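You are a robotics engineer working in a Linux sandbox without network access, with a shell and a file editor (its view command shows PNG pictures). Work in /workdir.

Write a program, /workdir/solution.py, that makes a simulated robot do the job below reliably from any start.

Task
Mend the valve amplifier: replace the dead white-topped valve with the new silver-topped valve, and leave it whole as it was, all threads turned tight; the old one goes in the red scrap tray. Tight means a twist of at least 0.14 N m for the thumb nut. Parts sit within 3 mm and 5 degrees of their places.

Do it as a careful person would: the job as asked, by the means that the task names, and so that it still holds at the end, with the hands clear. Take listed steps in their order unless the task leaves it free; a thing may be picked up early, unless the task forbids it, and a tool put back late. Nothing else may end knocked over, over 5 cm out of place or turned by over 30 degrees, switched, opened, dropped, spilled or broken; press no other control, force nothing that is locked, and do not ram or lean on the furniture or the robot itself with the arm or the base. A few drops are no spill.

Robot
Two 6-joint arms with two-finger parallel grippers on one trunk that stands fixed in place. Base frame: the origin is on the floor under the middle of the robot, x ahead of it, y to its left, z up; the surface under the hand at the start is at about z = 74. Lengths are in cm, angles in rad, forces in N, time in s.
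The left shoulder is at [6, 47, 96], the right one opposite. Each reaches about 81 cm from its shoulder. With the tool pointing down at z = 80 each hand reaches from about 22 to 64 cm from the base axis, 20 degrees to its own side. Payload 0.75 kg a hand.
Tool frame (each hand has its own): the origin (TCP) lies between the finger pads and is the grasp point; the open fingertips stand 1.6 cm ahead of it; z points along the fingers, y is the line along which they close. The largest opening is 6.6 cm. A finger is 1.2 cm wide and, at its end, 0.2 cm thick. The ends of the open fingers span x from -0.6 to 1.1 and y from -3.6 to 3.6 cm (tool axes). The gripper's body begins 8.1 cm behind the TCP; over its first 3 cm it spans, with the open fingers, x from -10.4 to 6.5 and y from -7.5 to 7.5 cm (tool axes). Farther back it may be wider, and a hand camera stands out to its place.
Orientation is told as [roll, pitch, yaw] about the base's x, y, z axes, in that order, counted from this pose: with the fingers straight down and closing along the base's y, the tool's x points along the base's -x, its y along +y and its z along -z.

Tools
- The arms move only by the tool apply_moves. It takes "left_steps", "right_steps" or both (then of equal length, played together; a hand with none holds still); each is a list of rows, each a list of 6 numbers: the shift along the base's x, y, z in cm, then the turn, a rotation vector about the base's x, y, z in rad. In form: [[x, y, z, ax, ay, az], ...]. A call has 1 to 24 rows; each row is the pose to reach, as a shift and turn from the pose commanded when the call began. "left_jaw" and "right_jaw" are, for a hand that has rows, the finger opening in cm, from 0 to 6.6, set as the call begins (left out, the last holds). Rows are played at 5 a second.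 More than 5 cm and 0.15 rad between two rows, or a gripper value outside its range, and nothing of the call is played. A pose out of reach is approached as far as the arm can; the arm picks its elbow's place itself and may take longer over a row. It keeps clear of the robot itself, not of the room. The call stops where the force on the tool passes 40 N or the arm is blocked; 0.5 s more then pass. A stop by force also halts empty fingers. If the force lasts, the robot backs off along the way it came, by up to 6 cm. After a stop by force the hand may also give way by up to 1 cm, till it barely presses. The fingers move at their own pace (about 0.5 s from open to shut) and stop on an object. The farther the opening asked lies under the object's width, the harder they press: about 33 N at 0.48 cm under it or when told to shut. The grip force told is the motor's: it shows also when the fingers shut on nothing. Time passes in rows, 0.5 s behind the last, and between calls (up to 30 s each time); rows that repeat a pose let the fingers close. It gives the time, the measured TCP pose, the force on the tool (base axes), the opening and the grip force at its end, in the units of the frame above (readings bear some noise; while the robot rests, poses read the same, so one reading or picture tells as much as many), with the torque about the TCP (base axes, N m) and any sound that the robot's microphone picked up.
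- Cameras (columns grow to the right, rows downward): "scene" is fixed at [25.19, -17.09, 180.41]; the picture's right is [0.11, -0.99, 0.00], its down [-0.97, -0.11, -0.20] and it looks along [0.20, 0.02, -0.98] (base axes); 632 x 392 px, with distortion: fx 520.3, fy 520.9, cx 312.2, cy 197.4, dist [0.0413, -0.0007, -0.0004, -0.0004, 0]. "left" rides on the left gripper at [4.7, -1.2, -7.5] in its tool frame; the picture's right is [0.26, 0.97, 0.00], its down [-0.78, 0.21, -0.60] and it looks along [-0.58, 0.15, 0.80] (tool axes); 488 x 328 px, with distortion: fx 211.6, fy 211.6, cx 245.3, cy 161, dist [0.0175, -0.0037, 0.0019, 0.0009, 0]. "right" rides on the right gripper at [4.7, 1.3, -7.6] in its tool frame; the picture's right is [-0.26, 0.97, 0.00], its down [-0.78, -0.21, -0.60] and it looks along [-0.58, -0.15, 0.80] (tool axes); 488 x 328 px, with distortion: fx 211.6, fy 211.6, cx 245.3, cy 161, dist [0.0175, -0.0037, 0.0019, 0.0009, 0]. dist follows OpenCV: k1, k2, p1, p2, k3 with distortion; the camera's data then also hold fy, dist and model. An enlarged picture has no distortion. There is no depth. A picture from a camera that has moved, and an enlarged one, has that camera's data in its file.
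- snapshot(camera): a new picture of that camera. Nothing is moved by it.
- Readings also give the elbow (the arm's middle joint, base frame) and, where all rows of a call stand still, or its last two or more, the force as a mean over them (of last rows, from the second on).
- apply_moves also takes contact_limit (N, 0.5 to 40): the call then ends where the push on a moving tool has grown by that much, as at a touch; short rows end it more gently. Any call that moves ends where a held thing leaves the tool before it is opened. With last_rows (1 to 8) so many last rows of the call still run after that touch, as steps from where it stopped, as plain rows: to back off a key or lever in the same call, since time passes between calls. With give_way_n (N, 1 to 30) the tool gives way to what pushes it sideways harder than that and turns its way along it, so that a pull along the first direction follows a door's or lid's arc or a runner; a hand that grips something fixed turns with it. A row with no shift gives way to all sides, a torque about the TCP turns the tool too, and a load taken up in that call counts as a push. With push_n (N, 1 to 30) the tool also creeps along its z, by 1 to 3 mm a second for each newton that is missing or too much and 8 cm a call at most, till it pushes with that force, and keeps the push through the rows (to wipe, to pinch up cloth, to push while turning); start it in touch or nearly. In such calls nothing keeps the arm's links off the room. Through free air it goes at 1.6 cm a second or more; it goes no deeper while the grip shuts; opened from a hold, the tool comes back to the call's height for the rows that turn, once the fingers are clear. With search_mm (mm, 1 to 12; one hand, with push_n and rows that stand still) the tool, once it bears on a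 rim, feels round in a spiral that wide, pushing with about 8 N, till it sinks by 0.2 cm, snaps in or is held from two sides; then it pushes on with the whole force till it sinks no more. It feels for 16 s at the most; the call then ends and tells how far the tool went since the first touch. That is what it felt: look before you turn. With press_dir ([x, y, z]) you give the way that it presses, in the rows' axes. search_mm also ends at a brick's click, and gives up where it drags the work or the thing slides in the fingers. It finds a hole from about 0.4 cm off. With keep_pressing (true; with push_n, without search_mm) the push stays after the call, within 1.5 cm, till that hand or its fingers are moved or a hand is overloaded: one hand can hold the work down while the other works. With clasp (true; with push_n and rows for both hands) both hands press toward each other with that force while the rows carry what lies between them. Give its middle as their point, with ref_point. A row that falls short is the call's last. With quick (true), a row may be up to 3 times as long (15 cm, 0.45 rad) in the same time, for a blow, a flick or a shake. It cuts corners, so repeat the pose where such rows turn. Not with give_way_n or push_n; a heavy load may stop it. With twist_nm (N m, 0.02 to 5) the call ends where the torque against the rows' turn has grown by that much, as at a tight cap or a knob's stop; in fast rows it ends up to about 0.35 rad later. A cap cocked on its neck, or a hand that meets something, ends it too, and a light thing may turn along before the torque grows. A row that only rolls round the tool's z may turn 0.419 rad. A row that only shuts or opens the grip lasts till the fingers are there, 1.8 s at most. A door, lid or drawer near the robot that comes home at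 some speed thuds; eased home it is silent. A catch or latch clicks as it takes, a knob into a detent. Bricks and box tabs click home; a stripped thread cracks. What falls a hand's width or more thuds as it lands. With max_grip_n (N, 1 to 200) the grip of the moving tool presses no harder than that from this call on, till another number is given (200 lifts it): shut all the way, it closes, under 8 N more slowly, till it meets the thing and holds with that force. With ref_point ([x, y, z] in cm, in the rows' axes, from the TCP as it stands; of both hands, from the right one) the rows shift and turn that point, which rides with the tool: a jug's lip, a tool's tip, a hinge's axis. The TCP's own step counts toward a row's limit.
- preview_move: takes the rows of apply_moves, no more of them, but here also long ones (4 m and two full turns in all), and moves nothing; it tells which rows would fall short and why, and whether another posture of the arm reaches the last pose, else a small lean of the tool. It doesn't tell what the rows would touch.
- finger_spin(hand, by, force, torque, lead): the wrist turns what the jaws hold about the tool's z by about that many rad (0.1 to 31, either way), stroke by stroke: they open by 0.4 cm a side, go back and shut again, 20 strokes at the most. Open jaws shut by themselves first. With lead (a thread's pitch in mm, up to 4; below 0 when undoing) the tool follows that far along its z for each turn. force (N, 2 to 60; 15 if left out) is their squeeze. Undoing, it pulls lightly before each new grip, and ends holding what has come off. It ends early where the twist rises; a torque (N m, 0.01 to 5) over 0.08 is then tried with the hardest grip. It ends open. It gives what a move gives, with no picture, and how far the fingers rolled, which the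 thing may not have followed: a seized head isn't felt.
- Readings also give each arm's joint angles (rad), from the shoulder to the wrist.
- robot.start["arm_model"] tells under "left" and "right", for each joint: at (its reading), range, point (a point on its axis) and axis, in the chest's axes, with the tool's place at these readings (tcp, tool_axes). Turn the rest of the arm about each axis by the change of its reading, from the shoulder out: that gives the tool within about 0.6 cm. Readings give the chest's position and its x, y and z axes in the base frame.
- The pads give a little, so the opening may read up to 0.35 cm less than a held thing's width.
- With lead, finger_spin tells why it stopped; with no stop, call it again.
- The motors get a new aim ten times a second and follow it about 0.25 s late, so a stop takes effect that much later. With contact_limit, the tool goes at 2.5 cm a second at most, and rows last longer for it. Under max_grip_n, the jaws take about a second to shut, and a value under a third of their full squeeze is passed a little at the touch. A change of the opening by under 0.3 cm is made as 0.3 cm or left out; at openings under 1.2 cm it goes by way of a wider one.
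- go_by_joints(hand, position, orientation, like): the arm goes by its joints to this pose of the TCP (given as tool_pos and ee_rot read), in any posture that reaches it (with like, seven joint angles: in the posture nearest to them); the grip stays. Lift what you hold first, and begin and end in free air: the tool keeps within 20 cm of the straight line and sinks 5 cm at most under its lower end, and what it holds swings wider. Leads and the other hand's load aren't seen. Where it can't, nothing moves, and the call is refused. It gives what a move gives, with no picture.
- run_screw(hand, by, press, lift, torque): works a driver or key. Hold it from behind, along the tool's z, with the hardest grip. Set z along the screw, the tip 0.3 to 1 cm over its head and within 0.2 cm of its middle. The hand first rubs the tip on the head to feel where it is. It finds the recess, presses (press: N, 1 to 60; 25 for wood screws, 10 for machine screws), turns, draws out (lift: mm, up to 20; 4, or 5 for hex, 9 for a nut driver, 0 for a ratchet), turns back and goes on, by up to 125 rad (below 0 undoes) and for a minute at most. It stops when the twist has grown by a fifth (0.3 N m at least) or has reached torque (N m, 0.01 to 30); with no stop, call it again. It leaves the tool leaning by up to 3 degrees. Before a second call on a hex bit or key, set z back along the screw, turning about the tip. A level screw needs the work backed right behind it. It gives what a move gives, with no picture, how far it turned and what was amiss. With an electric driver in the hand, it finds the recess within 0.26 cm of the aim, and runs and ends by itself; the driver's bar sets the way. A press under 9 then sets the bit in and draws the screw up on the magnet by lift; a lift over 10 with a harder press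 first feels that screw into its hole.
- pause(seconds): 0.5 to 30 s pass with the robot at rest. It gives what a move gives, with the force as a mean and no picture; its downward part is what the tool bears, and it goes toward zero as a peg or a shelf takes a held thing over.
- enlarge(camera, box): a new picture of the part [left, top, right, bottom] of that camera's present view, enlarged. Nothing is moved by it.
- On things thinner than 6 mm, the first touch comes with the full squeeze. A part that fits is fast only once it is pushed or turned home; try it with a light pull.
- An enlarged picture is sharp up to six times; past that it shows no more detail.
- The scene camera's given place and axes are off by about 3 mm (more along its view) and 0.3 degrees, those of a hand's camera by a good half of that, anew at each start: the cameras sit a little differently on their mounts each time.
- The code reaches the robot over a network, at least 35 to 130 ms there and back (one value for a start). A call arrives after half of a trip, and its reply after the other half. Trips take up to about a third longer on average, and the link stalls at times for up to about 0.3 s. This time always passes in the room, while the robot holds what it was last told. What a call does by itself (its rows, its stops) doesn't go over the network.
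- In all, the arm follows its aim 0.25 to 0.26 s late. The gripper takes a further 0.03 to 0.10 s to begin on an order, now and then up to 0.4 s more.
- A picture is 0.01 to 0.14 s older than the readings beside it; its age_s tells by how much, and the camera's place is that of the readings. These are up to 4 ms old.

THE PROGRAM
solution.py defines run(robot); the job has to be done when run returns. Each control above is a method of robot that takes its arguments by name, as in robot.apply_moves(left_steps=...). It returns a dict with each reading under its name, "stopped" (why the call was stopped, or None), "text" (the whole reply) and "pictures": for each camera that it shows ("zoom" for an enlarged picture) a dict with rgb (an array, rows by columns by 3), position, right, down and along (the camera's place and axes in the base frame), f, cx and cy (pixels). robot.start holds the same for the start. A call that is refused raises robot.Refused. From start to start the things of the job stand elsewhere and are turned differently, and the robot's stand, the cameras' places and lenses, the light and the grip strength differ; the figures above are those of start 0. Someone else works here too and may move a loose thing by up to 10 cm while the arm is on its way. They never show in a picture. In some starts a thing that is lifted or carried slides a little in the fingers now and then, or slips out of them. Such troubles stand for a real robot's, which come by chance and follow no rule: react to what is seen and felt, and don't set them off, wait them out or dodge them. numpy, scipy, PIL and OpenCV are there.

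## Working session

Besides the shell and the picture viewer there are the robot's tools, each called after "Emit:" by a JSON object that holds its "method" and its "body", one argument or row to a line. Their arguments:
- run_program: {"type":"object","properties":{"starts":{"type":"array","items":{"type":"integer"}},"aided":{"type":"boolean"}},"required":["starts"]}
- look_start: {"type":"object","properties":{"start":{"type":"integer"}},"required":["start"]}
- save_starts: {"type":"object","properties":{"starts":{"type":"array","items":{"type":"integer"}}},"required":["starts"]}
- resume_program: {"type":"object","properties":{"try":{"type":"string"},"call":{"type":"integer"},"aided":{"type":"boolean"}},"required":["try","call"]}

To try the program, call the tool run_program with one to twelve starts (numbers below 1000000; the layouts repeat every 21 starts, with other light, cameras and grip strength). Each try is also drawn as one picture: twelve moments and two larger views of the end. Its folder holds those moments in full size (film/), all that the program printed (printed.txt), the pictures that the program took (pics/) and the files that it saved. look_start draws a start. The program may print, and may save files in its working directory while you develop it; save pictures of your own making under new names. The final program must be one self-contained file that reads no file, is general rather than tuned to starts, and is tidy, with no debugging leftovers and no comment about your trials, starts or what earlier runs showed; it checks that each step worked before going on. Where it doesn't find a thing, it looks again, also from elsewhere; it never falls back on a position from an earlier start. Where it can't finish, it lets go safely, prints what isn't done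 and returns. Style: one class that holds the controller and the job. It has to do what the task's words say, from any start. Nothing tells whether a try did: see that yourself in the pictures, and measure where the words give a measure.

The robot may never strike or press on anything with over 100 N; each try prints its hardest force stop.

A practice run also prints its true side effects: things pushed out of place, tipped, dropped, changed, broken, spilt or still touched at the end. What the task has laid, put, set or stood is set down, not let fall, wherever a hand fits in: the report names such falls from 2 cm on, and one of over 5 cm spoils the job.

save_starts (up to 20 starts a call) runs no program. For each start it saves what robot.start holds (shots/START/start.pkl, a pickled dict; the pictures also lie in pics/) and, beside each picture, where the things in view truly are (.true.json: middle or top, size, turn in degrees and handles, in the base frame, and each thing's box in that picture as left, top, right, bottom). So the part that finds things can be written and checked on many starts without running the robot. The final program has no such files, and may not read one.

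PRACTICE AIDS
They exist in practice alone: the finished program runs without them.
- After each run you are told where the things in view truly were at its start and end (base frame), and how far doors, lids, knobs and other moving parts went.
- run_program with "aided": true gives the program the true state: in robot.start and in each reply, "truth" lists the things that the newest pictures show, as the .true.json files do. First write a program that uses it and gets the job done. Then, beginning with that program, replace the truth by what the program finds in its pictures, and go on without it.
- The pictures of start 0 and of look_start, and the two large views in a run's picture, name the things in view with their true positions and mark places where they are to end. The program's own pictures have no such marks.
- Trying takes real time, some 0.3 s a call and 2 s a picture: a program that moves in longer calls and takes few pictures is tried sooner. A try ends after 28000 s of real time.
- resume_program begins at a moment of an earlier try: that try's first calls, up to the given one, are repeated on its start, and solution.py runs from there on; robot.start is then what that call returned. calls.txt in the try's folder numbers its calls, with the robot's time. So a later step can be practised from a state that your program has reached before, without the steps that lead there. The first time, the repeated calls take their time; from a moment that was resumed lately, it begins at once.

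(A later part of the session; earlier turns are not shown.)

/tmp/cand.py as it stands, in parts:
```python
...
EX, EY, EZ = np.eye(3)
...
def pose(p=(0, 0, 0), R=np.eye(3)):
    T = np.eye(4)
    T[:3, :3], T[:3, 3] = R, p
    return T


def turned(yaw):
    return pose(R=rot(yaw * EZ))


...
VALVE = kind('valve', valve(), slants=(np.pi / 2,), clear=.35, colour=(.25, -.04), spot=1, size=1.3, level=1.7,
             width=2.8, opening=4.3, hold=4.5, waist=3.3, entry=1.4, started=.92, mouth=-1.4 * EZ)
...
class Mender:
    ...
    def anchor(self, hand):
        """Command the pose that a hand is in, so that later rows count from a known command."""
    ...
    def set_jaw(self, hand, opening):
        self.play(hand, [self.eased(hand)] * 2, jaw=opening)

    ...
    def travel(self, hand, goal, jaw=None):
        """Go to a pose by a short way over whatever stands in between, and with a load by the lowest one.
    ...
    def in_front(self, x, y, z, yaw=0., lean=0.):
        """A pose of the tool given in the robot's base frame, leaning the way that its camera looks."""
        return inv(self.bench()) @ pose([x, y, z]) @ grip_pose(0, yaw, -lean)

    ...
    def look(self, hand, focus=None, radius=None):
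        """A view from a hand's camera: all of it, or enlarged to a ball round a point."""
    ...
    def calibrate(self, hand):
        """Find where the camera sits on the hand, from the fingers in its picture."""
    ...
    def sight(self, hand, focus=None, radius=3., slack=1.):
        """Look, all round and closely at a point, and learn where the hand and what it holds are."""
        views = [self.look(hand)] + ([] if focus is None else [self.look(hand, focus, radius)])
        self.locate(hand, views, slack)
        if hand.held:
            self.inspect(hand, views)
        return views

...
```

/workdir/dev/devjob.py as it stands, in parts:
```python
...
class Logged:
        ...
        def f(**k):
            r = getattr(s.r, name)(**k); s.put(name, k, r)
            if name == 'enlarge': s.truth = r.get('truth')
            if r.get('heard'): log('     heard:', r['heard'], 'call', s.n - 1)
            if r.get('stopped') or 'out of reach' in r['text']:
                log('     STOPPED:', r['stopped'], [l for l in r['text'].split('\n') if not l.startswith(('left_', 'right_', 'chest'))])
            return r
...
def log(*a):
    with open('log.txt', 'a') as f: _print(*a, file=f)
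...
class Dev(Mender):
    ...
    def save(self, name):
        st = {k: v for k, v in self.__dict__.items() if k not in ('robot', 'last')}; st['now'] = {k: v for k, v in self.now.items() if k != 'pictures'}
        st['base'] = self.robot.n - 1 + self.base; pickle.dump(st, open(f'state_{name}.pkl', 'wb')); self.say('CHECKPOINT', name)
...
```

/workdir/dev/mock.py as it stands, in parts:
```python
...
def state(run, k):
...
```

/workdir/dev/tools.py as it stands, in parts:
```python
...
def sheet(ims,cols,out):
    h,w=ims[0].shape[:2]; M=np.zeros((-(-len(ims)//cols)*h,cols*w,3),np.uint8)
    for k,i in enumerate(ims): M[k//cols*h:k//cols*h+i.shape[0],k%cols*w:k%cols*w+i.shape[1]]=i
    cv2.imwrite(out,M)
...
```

Emit:
{"method": "run_program", "body": {
  "starts": [210,211,212,213,214,215,216,217,218,219,220,221]
}}

```text
start 210: the program ran to its end; ended at 1092 s after 812 calls; force stops 0; side effects: none; picture: runs/072_start210/film.png
truly, at the start (base frame, cm): valve cage middle [45.7, -15.0, 82.6], turned -90.0 degrees; silver-topped valve middle [45.7, -12.6, 81.1], turned -90.0 degrees; silver-topped valve middle [46.0, -29.9, 75.5], turned 88.0 degrees; thumb nut middle [45.7, -7.2, 88.2], turned -90.0 degrees; thumb nut middle [45.7, -22.8, 88.2], turned -90.0 degrees; dead white-topped valve middle [45.7, -17.4, 81.1], turned -90.0 degrees; amp scrap top [46.0, 8.2, 74.4], turned -90.0 degrees; amplifier chassis middle [47.9, -15.0, 81.3], turned -90.0 degrees; red scrap tray middle [46.0, 8.2, 75.4], turned -90.0 degrees
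truly, at the end (base frame, cm): valve cage middle [45.5, -15.0, 82.6], turned -90.0 degrees; silver-topped valve middle [45.6, -17.5, 81.1], turned -136.0 degrees; thumb nut middle [45.5, -7.3, 88.2], turned -12.0 degrees; thumb nut middle [45.6, -22.9, 88.2], turned -48.0 degrees; dead white-topped valve middle [45.7, 7.8, 75.9], turned -178.0 degrees; amp scrap top [46.0, 8.2, 74.4], turned -90.0 degrees; pickup cover middle [51.5, 41.5, 74.9], turned -90.0 degrees; cream coil middle [47.5, 54.0, 74.6], turned -86.0 degrees; black coil middle [54.0, 54.0, 74.6], turned -93.0 degrees; amplifier chassis middle [47.8, -15.0, 81.3], turned -90.0 degrees
The amplifier is mended.

start 211: the program ran to its end; ended at 1186 s after 955 calls; force stops 0; side effects: none; picture: runs/072_start211/film.png
truly, at the start (base frame, cm): valve cage middle [45.7, -10.0, 82.6], turned -90.0 degrees; silver-topped valve middle [33.6, -22.6, 75.5], turned -119.0 degrees; thumb nut middle [45.7, -2.2, 88.2], turned -90.0 degrees; thumb nut middle [45.7, -17.8, 88.2], turned -90.0 degrees; dead white-topped valve middle [45.7, -12.4, 81.1], turned -90.0 degrees; amp scrap top [46.0, 13.2, 74.4], turned -90.0 degrees; red scrap tray middle [46.0, 13.2, 75.4], turned -90.0 degrees; amplifier chassis middle [47.9, -10.0, 81.3], turned -90.0 degrees
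truly, at the end (base frame, cm): valve cage middle [45.5, -10.0, 82.6], turned -89.0 degrees; silver-topped valve middle [45.5, -12.5, 81.1], turned 3.0 degrees; thumb nut middle [45.3, -2.3, 88.2], turned -31.0 degrees; thumb nut middle [45.6, -17.9, 88.2], turned -49.0 degrees; dead white-topped valve middle [46.0, 13.1, 75.9], turned -180.0 degrees; amp scrap top [46.0, 13.2, 74.4], turned -90.0 degrees; pickup cover middle [51.5, 46.5, 74.9], turned -90.0 degrees; red scrap tray middle [46.0, 13.2, 75.4], turned -90.0 degrees
Trouble: the right arm was stopped (stopped in row 7 (right hand): the held thing left the tool; the commanded pose is now the measured one).
Trouble: the right hand does not get to its place.
The amplifier is mended.

start 212: the program ran to its end; ended at 1074 s after 824 calls; force stops 0; side effects: none; picture: runs/072_start212/film.png
truly, at the start (base frame, cm): valve cage middle [45.7, -5.0, 82.6], turned -90.0 degrees; silver-topped valve middle [35.0, -31.4, 75.5], turned 102.0 degrees; thumb nut middle [45.7, 2.8, 88.2], turned -90.0 degrees; thumb nut middle [45.7, -12.8, 88.2], turned -90.0 degrees; dead white-topped valve middle [45.7, -7.4, 81.1], turned -90.0 degrees; amp scrap top [46.0, 18.2, 74.4], turned -90.0 degrees; red scrap tray middle [46.0, 18.2, 75.4], turned -90.0 degrees; amplifier chassis middle [48.0, -5.0, 81.3], turned -90.0 degrees
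truly, at the end (base frame, cm): valve cage middle [45.7, -5.0, 82.6], turned -90.0 degrees; silver-topped valve middle [45.7, -2.6, 81.1], turned -90.0 degrees; thumb nut middle [45.7, 2.8, 88.2], turned 162.0 degrees; thumb nut middle [45.7, -12.8, 88.2], turned -46.0 degrees; dead white-topped valve middle [45.5, 18.0, 75.9], turned -178.0 degrees; amp scrap top [46.0, 18.2, 74.4], turned -90.0 degrees; pickup cover middle [51.5, 51.5, 74.9], turned -90.0 degrees; red scrap tray middle [46.0, 18.2, 75.4], turned -90.0 degrees; cream coil middle [47.5, 64.0, 74.6], turned -86.0 degrees
Trouble: the left hand does not get to its place.
The amplifier is mended.

start 213: the program ran to its end; ended at 1026 s after 773 calls; force stops 0; side effects: none; picture: runs/072_start213/film.png
truly, at the start (base frame, cm): valve cage middle [45.7, -5.0, 82.6], turned -90.0 degrees; silver-topped valve middle [45.7, -2.6, 81.1], turned -90.0 degrees; silver-topped valve middle [37.1, -30.9, 75.5], turned -127.0 degrees; thumb nut middle [45.7, 2.8, 88.2], turned -90.0 degrees; thumb nut middle [45.7, -12.8, 88.2], turned -90.0 degrees; dead white-topped valve middle [45.7, -7.4, 81.1], turned -90.0 degrees; amp scrap top [46.0, 18.2, 74.4], turned -90.0 degrees; red scrap tray middle [46.0, 18.2, 75.4], turned -90.0 degrees; amplifier chassis middle [48.0, -5.0, 81.3], turned -90.0 degrees; amplifier leaflet middle [75.9, -15.9, 87.3], turned -77.0 degrees
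truly, at the end (base frame, cm): valve cage middle [45.6, -5.1, 82.6], turned -90.0 degrees; silver-topped valve middle [45.7, -2.6, 81.1], turned -90.0 degrees; thumb nut middle [45.7, 2.8, 88.2], turned 116.0 degrees; thumb nut middle [45.7, -12.8, 88.2], turned -8.0 degrees; dead white-topped valve middle [46.3, 18.2, 75.9], turned -178.0 degrees; amp scrap top [46.0, 18.2, 74.4], turned -90.0 degrees; pickup cover middle [51.5, 51.5, 74.9], turned -90.0 degrees; red scrap tray middle [46.0, 18.2, 75.4], turned -90.0 degrees
The amplifier is mended.

start 214: the program ran to its end; ended at 1201 s after 958 calls; force stops 0; side effects: none; picture: runs/072_start214/film.png
truly, at the start (base frame, cm): valve cage middle [45.7, -5.0, 82.6], turned -90.0 degrees; silver-topped valve middle [54.2, -25.2, 75.5], turned 33.0 degrees; thumb nut middle [45.7, 2.8, 88.2], turned -90.0 degrees; thumb nut middle [45.7, -12.8, 88.2], turned -90.0 degrees; dead white-topped valve middle [45.7, -7.4, 81.1], turned -90.0 degrees; amp scrap top [46.0, 18.2, 74.4], turned -90.0 degrees; amplifier chassis middle [48.0, -5.0, 81.3], turned -90.0 degrees; red scrap tray middle [46.0, 18.2, 75.4], turned -90.0 degrees
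truly, at the end (base frame, cm): valve cage middle [45.7, -5.1, 82.6], turned -90.0 degrees; thumb nut middle [45.7, 2.8, 88.2], turned 16.0 degrees; thumb nut middle [45.6, -12.8, 88.2], turned -49.0 degrees; dead white-topped valve middle [43.8, 18.8, 75.9], turned -177.0 degrees; amp scrap top [46.0, 18.2, 74.4], turned -90.0 degrees; pickup cover middle [51.5, 51.5, 74.9], turned -90.0 degrees; red scrap tray middle [46.0, 18.2, 75.4], turned -90.0 degrees; cream coil middle [47.5, 64.0, 74.6], turned -86.0 degrees
Trouble: the new valve is not where it was.
Trouble: the new valve is not where it was.
The amplifier is mended.

start 215: the program ran to its end; ended at 1121 s after 829 calls; force stops 0; side effects: none; picture: runs/072_start215/film.png
truly, at the start (base frame, cm): valve cage middle [45.7, -5.0, 82.6], turned -90.0 degrees; silver-topped valve middle [45.7, -2.6, 81.1], turned -90.0 degrees; silver-topped valve middle [58.5, -30.5, 75.5], turned 99.0 degrees; thumb nut middle [45.7, 2.8, 88.2], turned -90.0 degrees; thumb nut middle [45.7, -12.8, 88.2], turned -90.0 degrees; dead white-topped valve middle [45.7, -7.4, 81.1], turned -90.0 degrees; amp scrap top [46.0, 18.2, 74.4], turned -90.0 degrees; red scrap tray middle [46.0, 18.2, 75.4], turned -90.0 degrees; amplifier chassis middle [47.9, -5.0, 81.3], turned -90.0 degrees
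truly, at the end (base frame, cm): valve cage middle [45.7, -4.9, 82.6], turned -90.0 degrees; thumb nut middle [45.7, 2.8, 88.2], turned 124.0 degrees; thumb nut middle [45.7, -12.8, 88.2], turned -47.0 degrees; dead white-topped valve middle [45.7, 18.5, 75.9], turned -179.0 degrees; amp scrap top [46.0, 18.2, 74.4], turned -90.0 degrees; pickup cover middle [51.5, 51.5, 74.9], turned -90.0 degrees; red scrap tray middle [46.0, 18.2, 75.4], turned -90.0 degrees; cream coil middle [47.5, 64.0, 74.6], turned -86.0 degrees
The amplifier is mended.

start 216: the program ran to its end; ended at 1091 s after 797 calls; force stops 0; side effects: none; picture: runs/072_start216/film.png
truly, at the start (base frame, cm): valve cage middle [45.7, -5.0, 82.6], turned -90.0 degrees; silver-topped valve middle [61.4, -30.6, 75.5], turned 145.0 degrees; thumb nut middle [45.7, 2.8, 88.2], turned -90.0 degrees; thumb nut middle [45.7, -12.8, 88.2], turned -90.0 degrees; dead white-topped valve middle [45.7, -7.4, 81.1], turned -90.0 degrees; amp scrap top [46.0, 18.2, 74.4], turned -90.0 degrees; red scrap tray middle [46.0, 18.2, 75.4], turned -90.0 degrees; amplifier chassis middle [48.0, -5.0, 81.3], turned -90.0 degrees
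truly, at the end (base frame, cm): valve retainer middle [45.6, -5.0, 85.1], turned -90.0 degrees; valve cage middle [34.3, -7.1, 76.8], turned -84.0 degrees; silver-topped valve middle [45.7, -2.6, 81.1], turned -90.0 degrees; silver-topped valve middle [45.7, -7.4, 81.1], turned -1.0 degrees; push-on cap middle [45.7, 0.6, 86.1], turned -92.0 degrees; push-on cap middle [45.7, -10.6, 86.3], turned -92.0 degrees; thumb nut middle [34.6, 10.9, 74.7], turned -141.0 degrees; thumb nut middle [34.0, -26.1, 74.7], turned -180.0 degrees; dead white-topped valve middle [45.8, 18.1, 75.9], turned -178.0 degrees; amp scrap top [46.0, 18.2, 74.4], turned -90.0 degrees; pickup cover middle [51.5, 51.5, 74.9], turned -90.0 degrees; red scrap tray middle [46.0, 18.2, 75.4], turned -90.0 degrees; cream coil middle [47.5, 64.0, 74.6], turned -86.0 degrees
Trouble: the right arm was stopped (stopped in row 6 (right hand): the held thing left the tool; the commanded pose is now the measured one).
Trouble: the right arm was stopped (stopped in row 7 (right hand): the held thing left the tool; the commanded pose is now the measured one).
Trouble: the cage is not where it was.
Trouble: the cage is not where it was.
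Trouble: the cage is not where it was.
Trouble: the cage is not where it was.
Trouble: the cage is not where it was.
Trouble: the cage is not where it was.
Trouble: the cage is not where it was.
Trouble: the cage is not where it was.
Trouble: the cage is not where it was.
Not done: put the cage back, tighten the right nut, tighten the left nut, put the dead valve in the tray.

start 217: the program ran to its end; ended at 1073 s after 775 calls; force stops 0; side effects: none; picture: runs/072_start217/film.png
truly, at the start (base frame, cm): valve cage middle [45.7, -10.0, 82.6], turned -90.0 degrees; silver-topped valve middle [45.7, -7.6, 81.1], turned -90.0 degrees; silver-topped valve middle [54.4, -34.1, 75.5], turned -67.0 degrees; thumb nut middle [45.7, -2.2, 88.2], turned -90.0 degrees; thumb nut middle [45.7, -17.8, 88.2], turned -90.0 degrees; dead white-topped valve middle [45.7, -12.4, 81.1], turned -90.0 degrees; amp scrap top [46.0, 13.2, 74.4], turned -90.0 degrees; red scrap tray middle [46.0, 13.2, 75.4], turned -90.0 degrees; amplifier chassis middle [48.0, -10.0, 81.3], turned -90.0 degrees
truly, at the end (base frame, cm): valve cage middle [45.7, -10.0, 82.6], turned -91.0 degrees; silver-topped valve middle [45.7, -7.6, 81.1], turned -90.0 degrees; thumb nut middle [45.7, -2.2, 88.2], turned 29.0 degrees; thumb nut middle [45.7, -17.8, 88.2], turned -53.0 degrees; dead white-topped valve middle [46.4, 14.7, 75.9], turned -174.0 degrees; amp scrap top [46.0, 13.2, 74.4], turned -90.0 degrees; pickup cover middle [51.5, 46.5, 74.9], turned -90.0 degrees; cream coil middle [47.5, 59.0, 74.6], turned -86.0 degrees; red scrap tray middle [46.0, 13.2, 75.4], turned -90.0 degrees; black coil middle [54.0, 59.0, 74.6], turned -93.0 degrees
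The amplifier is mended.

start 218: the program ran to its end; ended at 1086 s after 816 calls; force stops 0; side effects: none; picture: runs/072_start218/film.png
truly, at the start (base frame, cm): valve cage middle [45.7, -10.0, 82.6], turned -90.0 degrees; silver-topped valve middle [57.9, -35.2, 75.5], turned 28.0 degrees; thumb nut middle [45.7, -2.2, 88.2], turned -90.0 degrees; thumb nut middle [45.7, -17.8, 88.2], turned -90.0 degrees; amp scrap top [46.0, 13.2, 74.4], turned -90.0 degrees; red scrap tray middle [46.0, 13.2, 75.4], turned -90.0 degrees; amplifier chassis middle [47.9, -10.0, 81.3], turned -90.0 degrees
truly, at the end (base frame, cm): valve cage middle [45.5, -10.1, 82.6], turned -90.0 degrees; silver-topped valve middle [45.6, -7.7, 81.1], turned -90.0 degrees; silver-topped valve middle [45.6, -12.5, 81.2], turned -46.0 degrees; thumb nut middle [45.5, -2.3, 88.2], turned 58.0 degrees; thumb nut middle [45.6, -17.9, 88.2], turned -3.0 degrees; dead white-topped valve middle [45.6, 13.2, 75.9], turned -178.0 degrees; amp scrap top [46.0, 13.2, 74.4], turned -90.0 degrees; pickup cover middle [51.5, 46.5, 74.9], turned -90.0 degrees; cream coil middle [47.5, 59.0, 74.6], turned -86.0 degrees; red scrap tray middle [46.0, 13.2, 75.4], turned -90.0 degrees; black coil middle [54.0, 59.0, 74.6], turned -93.0 degrees
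The amplifier is mended.

start 219: the program ran to its end; ended at 1129 s after 872 calls; force stops 0; side effects: none; picture: runs/072_start219/film.png
truly, at the start (base frame, cm): valve cage middle [45.7, -10.0, 82.6], turned -90.0 degrees; silver-topped valve middle [45.7, -7.6, 81.1], turned -90.0 degrees; silver-topped valve middle [51.1, -30.2, 75.5], turned -52.0 degrees; thumb nut middle [45.7, -2.2, 88.2], turned -90.0 degrees; thumb nut middle [45.7, -17.8, 88.2], turned -90.0 degrees; dead white-topped valve middle [45.7, -12.4, 81.1], turned -90.0 degrees; amp scrap top [46.0, 13.2, 74.4], turned -90.0 degrees; red scrap tray middle [46.0, 13.2, 75.4], turned -90.0 degrees; amplifier chassis middle [48.0, -10.0, 81.3], turned -90.0 degrees
truly, at the end (base frame, cm): valve cage middle [45.6, -10.1, 82.6], turned -90.0 degrees; silver-topped valve middle [45.6, -7.6, 81.1], turned -90.0 degrees; thumb nut middle [45.6, -2.2, 88.2], turned 75.0 degrees; thumb nut middle [45.7, -17.8, 88.2], turned -49.0 degrees; dead white-topped valve middle [45.5, 13.2, 75.9], turned -178.0 degrees; amp scrap top [46.0, 13.2, 74.4], turned -90.0 degrees; pickup cover middle [51.5, 46.5, 74.9], turned -90.0 degrees; cream coil middle [47.5, 59.0, 74.6], turned -86.0 degrees; red scrap tray middle [46.0, 13.2, 75.4], turned -90.0 degrees; black coil middle [54.0, 59.0, 74.6], turned -93.0 degrees
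The amplifier is mended.

start 220: the program ran to its end; ended at 1064 s after 776 calls; force stops 0; side effects: none; picture: runs/072_start220/film.png
truly, at the start (base frame, cm): valve cage middle [45.7, -5.0, 82.6], turned -90.0 degrees; silver-topped valve middle [45.7, -2.6, 81.1], turned -90.0 degrees; silver-topped valve middle [53.0, -35.3, 75.5], turned 24.0 degrees; thumb nut middle [45.7, 2.8, 88.2], turned -90.0 degrees; thumb nut middle [45.7, -12.8, 88.2], turned -90.0 degrees; dead white-topped valve middle [45.7, -7.4, 81.1], turned -90.0 degrees; amp scrap top [46.0, 18.2, 74.4], turned -90.0 degrees; red scrap tray middle [46.0, 18.2, 75.4], turned -90.0 degrees; amplifier chassis middle [47.9, -5.0, 81.3], turned -90.0 degrees
truly, at the end (base frame, cm): valve cage middle [45.7, -5.0, 82.6], turned -90.0 degrees; silver-topped valve middle [45.7, -2.6, 81.1], turned -90.0 degrees; thumb nut middle [45.7, 2.8, 88.2], turned 26.0 degrees; dead white-topped valve middle [45.7, 19.6, 75.9], turned -179.0 degrees; amp scrap top [46.0, 18.2, 74.4], turned -90.0 degrees; red scrap tray middle [46.0, 18.2, 75.4], turned -90.0 degrees; cream coil middle [47.5, 64.0, 74.6], turned -86.0 degrees
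The amplifier is mended.

start 221: the program ran to its end; ended at 1115 s after 841 calls; force stops 0; side effects: none; picture: runs/072_start221/film.png
truly, at the start (base frame, cm): valve cage middle [45.7, -15.0, 82.6], turned -90.0 degrees; silver-topped valve middle [45.7, -12.6, 81.1], turned -90.0 degrees; silver-topped valve middle [57.2, -36.2, 75.5], turned 98.0 degrees; thumb nut middle [45.7, -7.2, 88.2], turned -90.0 degrees; thumb nut middle [45.7, -22.8, 88.2], turned -90.0 degrees; dead white-topped valve middle [45.7, -17.4, 81.1], turned -90.0 degrees; amp scrap top [46.0, 8.2, 74.4], turned -90.0 degrees; red scrap tray middle [46.0, 8.2, 75.4], turned -90.0 degrees; amplifier chassis middle [47.9, -15.0, 81.3], turned -90.0 degrees
truly, at the end (base frame, cm): valve cage middle [45.4, -15.1, 82.6], turned -89.0 degrees; silver-topped valve middle [45.4, -12.7, 81.1], turned -89.0 degrees; silver-topped valve middle [45.5, -17.5, 81.1], turned 90.0 degrees; thumb nut middle [45.3, -7.3, 88.2], turned -3.0 degrees; thumb nut middle [45.6, -22.9, 88.2], turned -42.0 degrees; dead white-topped valve middle [45.6, 8.5, 75.9], turned -178.0 degrees; amp scrap top [46.0, 8.2, 74.4], turned -90.0 degrees; pickup cover middle [51.5, 41.5, 74.9], turned -90.0 degrees; cream coil middle [47.5, 54.0, 74.6], turned -86.0 degrees; black coil middle [54.0, 54.0, 74.6], turned -93.0 degrees; amplifier chassis middle [47.7, -15.1, 81.3], turned -89.0 degrees
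Trouble: the new valve is not where it was.
The amplifier is mended.
```

View /workdir/runs/072_start216/film.png

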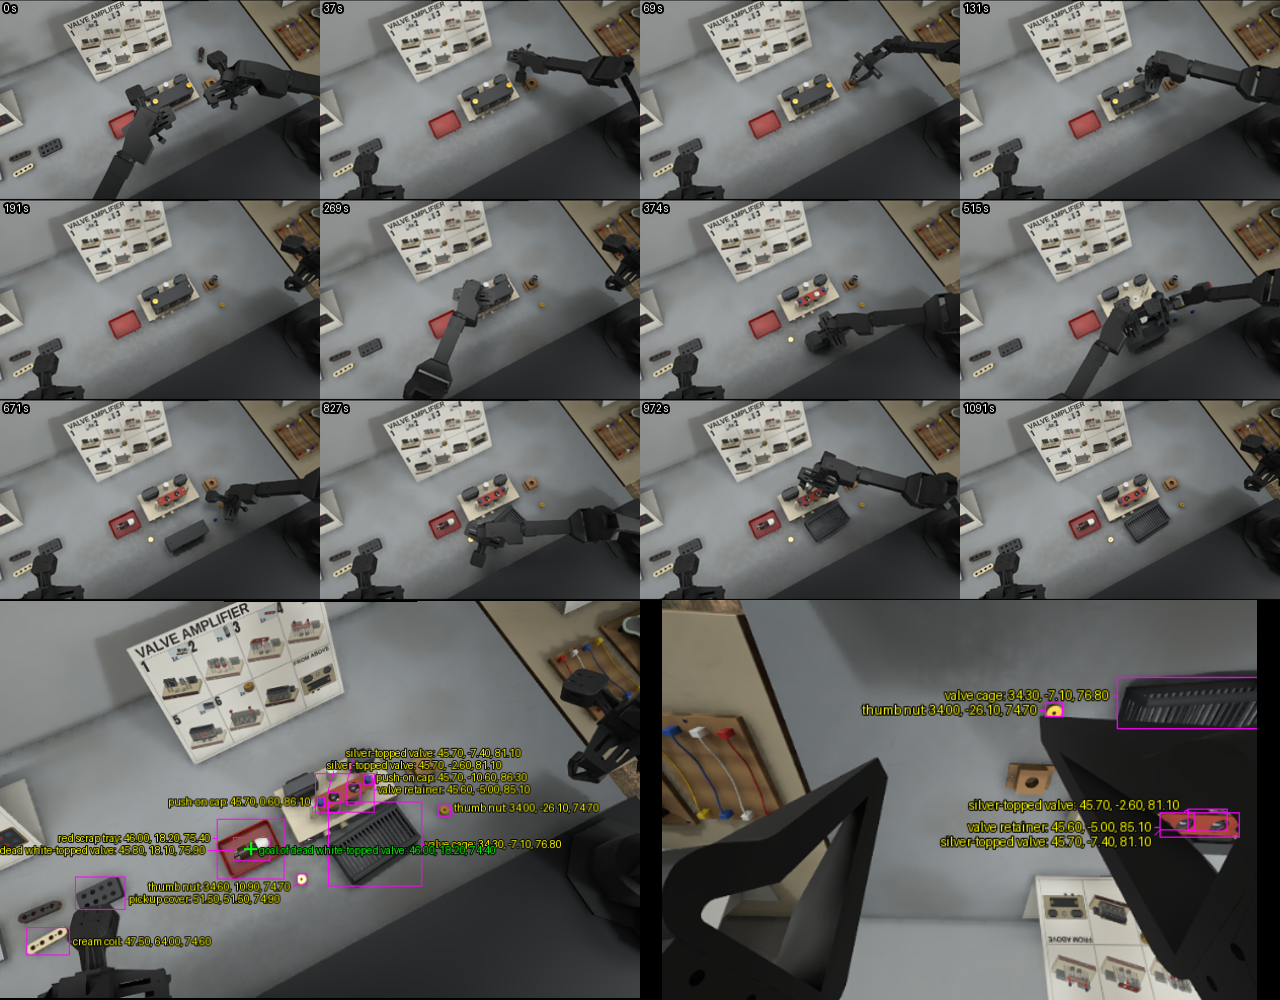

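```bash
cd /workdir && ls runs/072_start216 runs/072_start216/film && grep -n -i "left the tool\|thud" runs/072_start216/calls.txt | cut -c1-260; wc -l runs/072_start216/calls.txt; ls runs/072_start216/pics | wc -l; ls dev; cat dev/build.sh
```

```text
runs/072_start216:
calls.txt
film
film.png
pics
printed.txt
solution.py

runs/072_start216/film:
00_0s.png
01_37s.png
02_69s.png
03_131s.png
04_191s.png
05_269s.png
06_374s.png
07_515s.png
08_671s.png
09_827s.png
10_972s.png
11_1091s.png
797 runs/072_start216/calls.txt
448
P.json
__pycache__
around.sh
brief.sh
build.sh
bundle.py
calls.py
ctl.py
devjob.py
ed.py
harness.py
job.py
kin.py
log.py
mock.py
model.py
plays.py
plot.py
sum.sh
tools.py
twists.py
vis.py
#!/bin/bash
# build.sh [experiment file]: dev solution = sources + harness + experiment
cd /workdir; cat src/[a-h]_*.py > dev/job.py; cat dev/job.py dev/harness.py > dev/devjob.py
if [ -n "$1" ]; then cat dev/devjob.py $1 > solution.py; python3 -m py_compile solution.py; fi
```

```bash
cd /workdir && head -3 runs/072_start216/calls.txt | cut -c1-300; awk '{print $1,$2,$3,$4,$5}' runs/072_start216/calls.txt | sed -n 520,640p | cut -c1-80 | paste - - - ; cat dev/harness.py; cat dev/calls.py | head -40; ls runs/072_start216/pics | grep png | tail -100 | paste - - - - - -
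```

```text
1 0.8 s go_by_joints
2 3.4 s apply_moves
3 3.5 s enlarge
520 725.9 s apply_moves 	521 726.7 s apply_moves 	522 727.5 s apply_moves 
523 729.1 s apply_moves 	524 730.7 s apply_moves 	525 731.7 s apply_moves 
526 735.8 s apply_moves 	527 735.8 s enlarge 	528 735.9 s enlarge 
529 738.0 s apply_moves 	530 738.8 s apply_moves 	531 740.0 s apply_moves 
532 740.1 s enlarge 	533 740.2 s enlarge 	534 742.1 s apply_moves 
535 742.9 s apply_moves 	536 743.7 s apply_moves 	537 744.7 s apply_moves 
538 745.9 s apply_moves 	539 746.8 s apply_moves 	540 747.6 s apply_moves 
541 748.5 s apply_moves 	542 749.3 s apply_moves 	543 750.1 s apply_moves 
544 750.9 s apply_moves 	545 751.7 s apply_moves 	546 752.5 s apply_moves 
547 752.6 s enlarge 	548 754.2 s apply_moves 	549 755.5 s apply_moves 
550 755.5 s enlarge 	551 755.6 s enlarge 	552 757.7 s apply_moves 
553 758.9 s apply_moves 	554 759.8 s apply_moves 	555 760.9 s apply_moves 
556 762.1 s apply_moves 	557 762.9 s apply_moves 	558 763.7 s apply_moves 
559 764.5 s apply_moves 	560 765.3 s apply_moves 	561 766.1 s apply_moves 
562 766.9 s apply_moves 	563 767.0 s enlarge 	564 769.0 s apply_moves 
565 770.4 s apply_moves 	566 771.8 s apply_moves 	567 771.9 s enlarge 
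568 773.8 s apply_moves 	569 774.9 s apply_moves 	570 776.1 s apply_moves 
571 776.2 s enlarge 	572 776.3 s enlarge 	573 779.7 s apply_moves 
574 779.8 s enlarge 	575 779.9 s enlarge 	576 782.2 s apply_moves 
577 784.0 s apply_moves 	578 784.8 s apply_moves 	579 785.6 s apply_moves 
580 786.4 s apply_moves 	581 787.5 s apply_moves 	582 788.7 s apply_moves 
583 789.5 s apply_moves 	584 790.3 s apply_moves 	585 791.1 s apply_moves 
586 791.9 s apply_moves 	587 792.7 s apply_moves 	588 793.7 s apply_moves 
589 795.3 s apply_moves 	590 796.3 s apply_moves 	591 798.9 s apply_moves 
592 799.9 s apply_moves 	593 800.7 s go_by_joints 	594 801.5 s go_by_joints 
595 801.6 s enlarge 	596 802.3 s enlarge 	597 803.3 s enlarge 
598 807.5 s apply_moves 	599 807.6 s enlarge 	600 808.3 s enlarge 
601 809.4 s enlarge 	602 810.1 s enlarge 	603 811.1 s enlarge 
604 827.5 s apply_moves 	605 827.6 s enlarge 	606 829.5 s apply_moves 
607 830.5 s apply_moves 	608 831.5 s apply_moves 	609 832.7 s apply_moves 
610 833.7 s apply_moves 	611 834.5 s apply_moves 	612 835.3 s apply_moves 
613 836.1 s apply_moves 	614 838.3 s apply_moves 	615 839.7 s apply_moves 
616 839.8 s enlarge 	617 840.4 s enlarge 	618 841.0 s enlarge 
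619 846.5 s apply_moves 	620 846.5 s enlarge 	621 847.2 s enlarge 
622 847.8 s enlarge 	623 848.5 s enlarge 	624 849.3 s enlarge 
625 850.2 s enlarge 	626 856.2 s apply_moves 	627 859.7 s apply_moves 
628 859.8 s enlarge 	629 859.9 s enlarge 	630 862.3 s apply_moves 
631 862.4 s enlarge 	632 863.2 s enlarge 	633 864.2 s enlarge 
634 865.1 s enlarge 	635 866.0 s enlarge 	636 870.7 s apply_moves 
637 870.8 s enlarge 	638 871.5 s enlarge 	639 872.6 s enlarge 
640 873.5 s enlarge 		

# ================================================================ development harness
import pickle, time, sys, os
np.set_printoptions(precision=2, suppress=True, linewidth=200)
SORTS = {k.name: k for k in (NUT, CAP, CAGE, RETAINER, VALVE, BLOCK, TRAY, AMPLIFIER)}
class Logged:
    def __init__(s, robot):
        s.r = robot; s.start = robot.start; s.Refused = robot.Refused; s.f = open('log.pkl', 'wb'); s.n = 0; s.truth = None
        s.put('start', {}, robot.start)
    def put(s, name, k, r):
        r = dict(r); r.pop('pictures', None)
        pickle.dump((s.n, name, k, r), s.f); s.f.flush(); s.n += 1
    def note(s, **k):
        pickle.dump((s.n - 1, 'note', k, {}), s.f); s.f.flush()
    def __getattr__(s, name):
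        def f(**k):
            r = getattr(s.r, name)(**k); s.put(name, k, r)
            if name == 'enlarge': s.truth = r.get('truth')
            if r.get('heard'): log('     heard:', r['heard'], 'call', s.n - 1)
            if r.get('stopped') or 'out of reach' in r['text']:
                log('     STOPPED:', r['stopped'], [l for l in r['text'].split('\n') if not l.startswith(('left_', 'right_', 'chest'))])
            return r
        return f
def draw(view, items, colours=((0, 255, 0), (255, 0, 255), (0, 255, 255))):
    im = np.ascontiguousarray(view.rgb[:, :, ::-1]).copy()
    for (body, T, screens), c in zip(items, colours):
        for u in outline(body, T, view, screens).pixels: cv2.circle(im, (int(u[0] * 8), int(u[1] * 8)), 4, c, -1, cv2.LINE_AA, 3)
    return im
_make_view = make_view
def make_view(picture, T, cast):
    v = _make_view(picture, T, cast); v.rgb = picture['rgb']; return v
_print = print; LOG = []; STRICT = False
def log(*a):
    with open('log.txt', 'a') as f: _print(*a, file=f)
_recognise = recognise
def recognise(sort, view, screens, *a, **k):
    t = time.time(); f = _recognise(sort, view, screens, *a, **k)
    if hasattr(view, 'nv') and not hasattr(view, 'T0'):
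        log(f'  v{view.nv} recognise {sort.name} {f.score:.2f}', *((f.T[:3, 3], f.T[:3, 2], f'n{f.support:.0f}') if f.score else ()), f'{time.time()-t:.1f}s')
        if f.score: cv2.imwrite(f's{view.nv:03d}.jpg', draw(view, [(sort.shape, f.T, screens)]))
    return f
_tint = tint
def tint(view, points, colour):
    t = _tint(view, points, colour)
    if len(points) <= 121: log(f'  v{view.nv} tint {t.sum()/121:.2f} of {len(points)}')
    return t
class Dev(Mender):
    nv = 0; base = 0
    def say(self, *a): log(f'[{self.now["time"]:.0f}s c{self.robot.n - 1 + self.base}]', *a)
    def look(self, hand, focus=None, radius=None):
        v = super().look(hand, focus, radius); v.nv = self.nv; self.nv += 1; self.last = v
        cv2.imwrite(f'v{v.nv:03d}.png', v.rgb[:, :, ::-1])
        self.robot.note(nv=v.nv, view=hand.name, T=v.T, tool=self.where(hand), w=self.width(hand), f=v.f, c=v.c, cast=v.cast, bench=self.bench(), mount=hand.mount,
                        held=hand.held and hand.held.name, grip=hand.grip, things={n: (t.sort.name, t.T, t.fitted) for n, t in self.things.items()})
        return v
    def calibrate(self, hand):
        m = hand.mount; f = super().calibrate(hand); log('  mount', hand.name, f'{f.score:.2f}', hand.mount[:3, 3] - m[:3, 3]); return f
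    def locate(self, hand, views, *a, **k):
        before = self.where(hand); t = time.time(); f = super().locate(hand, views, *a, **k); d = gap(inv(f.T) @ before, before)
        log(f'  v{views[0].nv} locate {hand.name[0]} {f.score:.2f} n{f.support:.0f} far {f.surprise*2:.1f}', d[:3], np.degrees(d[3:]).round(1), '' if f.good else 'BAD')
        for v in views:
            self.robot.note(nv=v.nv, Tfit=v.T, score=f.score, good=f.good)
            cv2.imwrite(f'd{v.nv:03d}.jpg', draw(v, [(self.scene(), pose() if f.good else f.T, self.screens(hand))]))
        return f
    def spot(self, hand, thing, view, *a, **k):
        T = thing.T; f = super().spot(hand, thing, view, *a, **k); d = gap(f.T, T)
        log(f'  v{view.nv} spot {thing.name} {f.score:.2f} n{f.support:.0f}', f.T[:3, 3], 'by', d[:3], np.degrees(d[3:]).round(1), '' if f.good else 'BAD')
        cv2.imwrite(f'p{view.nv:03d}.jpg', draw(view, [(thing.sort.shape, f.T, self.screens(hand))]))
        return f
    def inspect(self, hand, views, *a, **k):
        f = super().inspect(hand, views, *a, **k); d = offset(inv(self.where(hand)) @ f.T @ inv(hand.taken), pose(), PAD)
        log(f'  v{views[-1].nv} inspect {hand.held.name} {f.score:.2f} n{f.support:.0f}', d[:3], np.degrees(d[3:]).round(1), '' if f.good else 'BAD')
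        cv2.imwrite(f'i{views[-1].nv:03d}.jpg', draw(views[-1], [(hand.held.sort.shape, f.T, self.screens(hand, False)), (self.scene(), pose(), self.screens(hand))]))
        return f
    def force(self, hand): return np.array(self.now[hand.name + '_contact_force'])
    def plan(self, thing, *a, **k):
        t = time.time(); p = super().plan(thing, *a, **k)
        self.say('plan', thing.name, f'{p.cost:.2f} {time.time()-t:.1f}s', *((p.hand.name, self.solve(p.hand, thing.T @ p.grip) if thing.T is not None else '', '->', p.goal[:3, 3], self.solve(p.hand, p.goal @ p.grip)) if p.cost < np.inf else ()))
        return p
    def trim(self, hand, goal, point=PAD, *a, **k):
        e = lambda: moved(self.where(hand), point) - moved(goal, point); a0 = e(); n = self.robot.n; super().trim(hand, goal, point, *a, **k)
        log('  trim', a0, '->', e(), np.degrees(gap(self.where(hand), goal)[3:]).round(1), self.robot.n - n, 'calls')
    def settle(self, hand, goal, point, *a, **k):
        super().settle(hand, goal, point, *a, **k); log('  settled', moved(self.where(hand), point) - moved(goal, point), self.force(hand))
    def grasp(self, hand, thing, *a, **k):
        try: return super().grasp(hand, thing, *a, **k)
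        finally: self.say('grasp', thing.name, self.width(hand), self.force(hand))
    def height_over(self, hand, seat):
        m = hand.held.sort.mouth; j = moved(self.where(hand) @ hand.grip, m) - moved(seat, m); h = super().height_over(hand, seat)
        self.say(f'height {hand.held.name} seen {h:.2f} joints', j, 'force', self.force(hand)); return h
    def release(self, hand, T):
        self.say('release', hand.held.name, 'off', gap(self.where(hand) @ hand.grip, T)[:3], 'force', self.force(hand)); return super().release(hand, T)
    def recover(self):
        import traceback; self.say('RECOVER', traceback.format_exc().strip().split('\n')[-1]); super().recover()
    def attempt(self, step, *a):
        if STRICT: step(*a); return True
        return super().attempt(step, *a)
    def go(self, first, last=99):
        for k, (label, step, *a) in list(enumerate(self.steps()))[first:last]:
            self.say(f'==== {k} {label}'); 
            if not self.attempt(step, *a): self.say('GAVE UP'); break
            self.save(str(k + 1))
        if last == 99:
            for hand in self.hands: self.attempt(self.withdraw, hand)
            self.say('END')
    def tighten(self, hand, nut, *a):
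        n = self.robot.n; self.twists = []; r = super().tighten(hand, nut, *a); self.say('tighten', r, np.array(self.twists), self.width(hand), self.now[hand.name + '_gripper_force']); return r
    def roll(self, hand, *a, **k):
        super().roll(hand, *a, **k); self.twists.append(self.twist(hand))
    twists = []
    def play(self, hand, commands, jaw=None):
        q0, c0 = self.joints(hand), hand.command
        try: super().play(hand, commands, jaw)
        finally: self.robot.note(play=hand.name, q0=q0, c0=c0, q=self.joints(hand), c=hand.command, way=hand.way.copy(), rows=len(commands), jaw=jaw, held=hand.held and hand.held.name, by=[sys._getframe(i).f_code.co_name for i in (1, 2, 3)], t=self.now['time'])
    def seek_seated(self, hand, thing):
        r = super().seek_seated(hand, thing)
        if r: self.say('SEATED', thing.name, thing.T[:3, 3])
        return r
    def stroke(self, hand, angle):
        z = self.where(hand)[2, 3]; r = super().stroke(hand, angle)
        self.say('stroke', f'{self.joints(hand)[5]:.2f}', self.width(hand), self.now[hand.name + '_torque'][2], self.force(hand), f'tips {z - 1.68 - NUT_Z:.2f} -> {self.where(hand)[2, 3] - 1.68 - NUT_Z:.2f}')
        return r
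    def save(self, name):
        st = {k: v for k, v in self.__dict__.items() if k not in ('robot', 'last')}; st['now'] = {k: v for k, v in self.now.items() if k != 'pictures'}
        st['base'] = self.robot.n - 1 + self.base; pickle.dump(st, open(f'state_{name}.pkl', 'wb')); self.say('CHECKPOINT', name)
    @classmethod
    def resume(cls, robot, path):
        s = cls.__new__(cls); s.__dict__.update(pickle.load(open(path, 'rb'))); s.robot = robot
        for t in s.things.values(): t.sort = SORTS[t.sort.name]; t.__dict__.setdefault('unrest', .04)
        for h in s.hands: h.__dict__.setdefault('balked', [])
        return s
    def true(self, *words):
        for t in self.robot.truth or []:
            if any(w in t['name'] for w in words): log('     truth', t['name'], np.array(t['centre']) - self.bench()[:3, 3], t.get('yaw'), t.get('tilt'))
import pickle,sys,numpy as np
np.set_printoptions(precision=3,suppress=True,linewidth=200)
run,a,b,h=sys.argv[1],int(sys.argv[2]),int(sys.argv[3]),sys.argv[4]
f=open(f'/workdir/runs/{run}/log.pkl','rb')
while True:
    try: n,name,k,r=pickle.load(f)
    except Exception: break
    if a<=n<=b and name in('apply_moves','go_by_joints'): print(n,name[0],len(k.get(h+'_steps',[])),k.get(h+'_jaw'),np.delete(r[h+'_joint angles'],2),r[h+'_tool_pos'],r[h+'_contact_force'],r[h+'_grip_width'],r[h+'_gripper_force'],r[h+'_torque'][2],r.get('heard') or '')
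655_zoom.png	658_zoom.png	669_zoom.png	670_zoom.png	671_zoom.png	673_zoom.png
674_zoom.png	675_zoom.png	676_zoom.png	677_zoom.png	678_zoom.png	681_zoom.png
682_zoom.png	684_zoom.png	685_zoom.png	686_zoom.png	687_zoom.png	688_zoom.png
690_zoom.png	691_zoom.png	693_zoom.png	694_zoom.png	695_zoom.png	697_zoom.png
698_zoom.png	699_zoom.png	702_zoom.png	703_zoom.png	704_zoom.png	705_zoom.png
706_zoom.png	708_zoom.png	709_zoom.png	710_zoom.png	713_zoom.png	714_zoom.png
716_zoom.png	717_zoom.png	718_zoom.png	720_zoom.png	721_zoom.png	722_zoom.png
724_zoom.png	725_zoom.png	727_zoom.png	728_zoom.png	738_zoom.png	739_zoom.png
740_zoom.png	741_zoom.png	743_zoom.png	744_zoom.png	745_zoom.png	746_zoom.png
747_zoom.png	748_zoom.png	750_zoom.png	751_zoom.png	753_zoom.png	754_zoom.png
764_zoom.png	765_zoom.png	769_zoom.png	770_zoom.png	782_zoom.png	783_zoom.png
784_zoom.png	786_zoom.png	787_zoom.png	788_zoom.png	789_zoom.png	790_zoom.png
791_zoom.png	794_zoom.png	795_zoom.png	808_zoom.png	809_zoom.png	812_zoom.png
813_zoom.png	814_zoom.png	815_zoom.png	816_zoom.png	819_zoom.png	820_zoom.png
822_zoom.png	823_zoom.png	824_zoom.png	825_zoom.png	826_zoom.png	829_zoom.png
830_zoom.png	833_zoom.png	834_zoom.png	836_zoom.png	837_zoom.png	838_zoom.png
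839_zoom.png	840_zoom.png	843_zoom.png	844_zoom.png		
```

View /workdir/runs/072_start216/film/11_1091s.png

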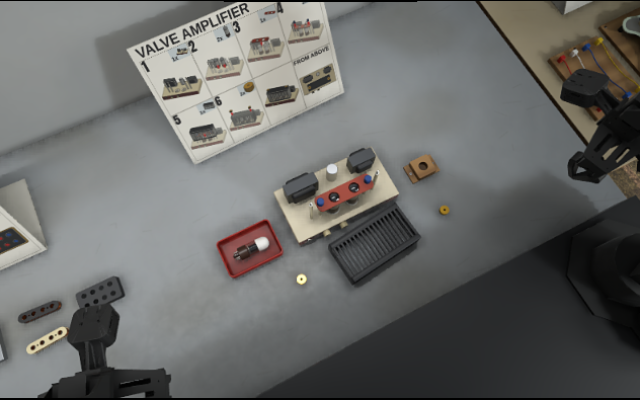

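```bash
cd /workdir && python3 - <<'E'
import os,cv2,numpy as np
d='runs/072_start216/pics/'
fs=sorted(f for f in os.listdir(d) if f.endswith('zoom.png'))
calls=[l.split() for l in open('runs/072_start216/calls.txt')]
en=[c for c in calls if c[3]=='enlarge']
print(len(fs),len(en))
m={int(c[0]):f for c,f in zip(en,fs)}
sel=[k for k in m if 571<=k<=635][:24]
ims=[]
for k in sel:
    im=cv2.imread(d+m[k]); im=cv2.resize(im,(366,246)); cv2.putText(im,f'{k} {m[k]}',(4,16),0,.5,(0,255,255),1); ims.append(im)
while len(ims)%4: ims.append(ims[0]*0)
cv2.imwrite('/tmp/sheet.png',np.vstack([np.hstack(ims[i:i+4]) for i in range(0,len(ims),4)]))
E
```

```text
221 221
```

View /tmp/sheet.png

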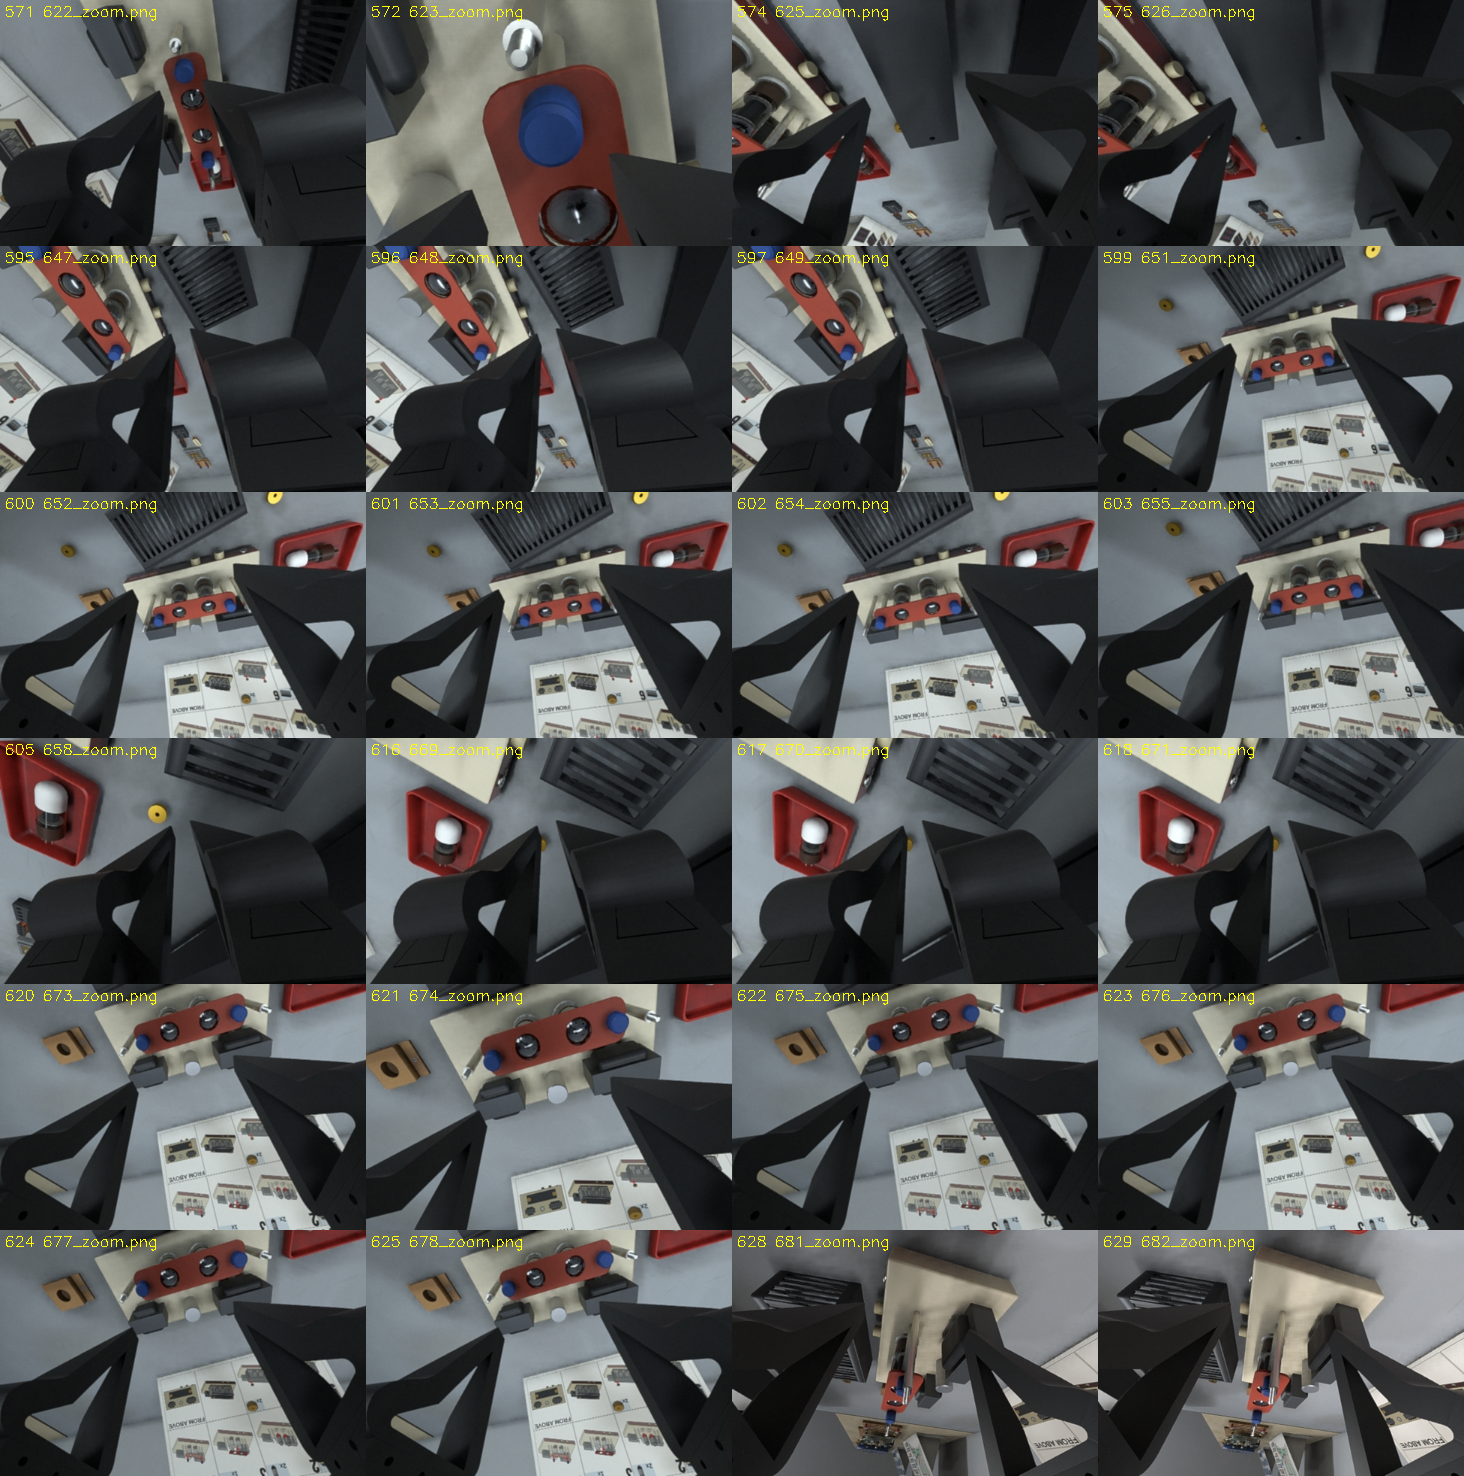

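```bash
cd /workdir && cat dev/ed.py; cat > /tmp/e1.py <<'E'

def setup(robot):
    r = Logged(robot); m = Dev(r)
    for hand in m.hands: m.anchor(hand)
    m.state[42:] = 45.7, -5, 0, 0
    m.cov[42:, 42:] = np.diag([.3, .3, .3, .01]) ** 2
    th = m.things
    th['cage'].T = None; th['cage'].fitted = False
    for n in ('left nut', 'right nut', 'right valve'): th[n].fitted = False; th[n].T = None
    th['new valve'].T = th['new valve'].seat = th['right valve'].seat; th['new valve'].fitted = True
    m.dead = th['right valve']
    th['left nut'].T = pose([34.6 - 45.7, 15.9, 0]); th['right nut'].T = pose([34 - 45.7, -21.1, 0])
    th['tray'].T = pose([.3, 23.2, 0])
    th['right valve'].T = pose([.1, 23.1, .5]) @ turned(np.pi / 2) @ pose(-1.85 * EX) @ VALVE.rests[0]
    for hand in m.left, m.right:
        m.set_jaw(hand, 6.6); m.calibrate(hand)
    return m

def run(robot):
    m = setup(robot); h = m.right
    for k, (x, y, z, yaw, lean) in enumerate([(33, -14, 108, 0, .12), (31, -7, 98, 0, -.3), (34, -12, 92, 1.57, -.3), (34, -12, 92, -1.57, -.3), (38, -7, 94, 2.8, -.2), (24, -7, 88, 0, .1)]):
        try:
            m.travel(h, m.in_front(x, y, z, yaw, lean), jaw=6.6)
        except Trouble as t:
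            log(t); continue
        m.sight(h)
        for t in m.robot.truth or []:
            if 'cage' in t['name'] or 'block' in t['name']: log(t)
        m.look(h, np.array([-11.4, -2.1, 4]), 6)
    m.save('a')
E
bash dev/build.sh /tmp/e1.py
```

```text
def sub(path,a,b,cnt=1):
    path='/workdir/'+path; s=open(path).read(); assert a in s,(path,a); open(path,'w').write(s.replace(a,b,cnt))
def cut(path,a,b,new):
    path='/workdir/'+path; s=open(path).read(); i=s.index(a); j=s.index(b,i) if b else len(s); open(path,'w').write(s[:i]+new+s[j:])
A,B,C,D,E,F,G,H=['src/'+n+'.py' for n in 'a_geometry b_shapes c_models d_vision e_control f_sensing g_handling h_job'.split()]
HAR='dev/harness.py'
```

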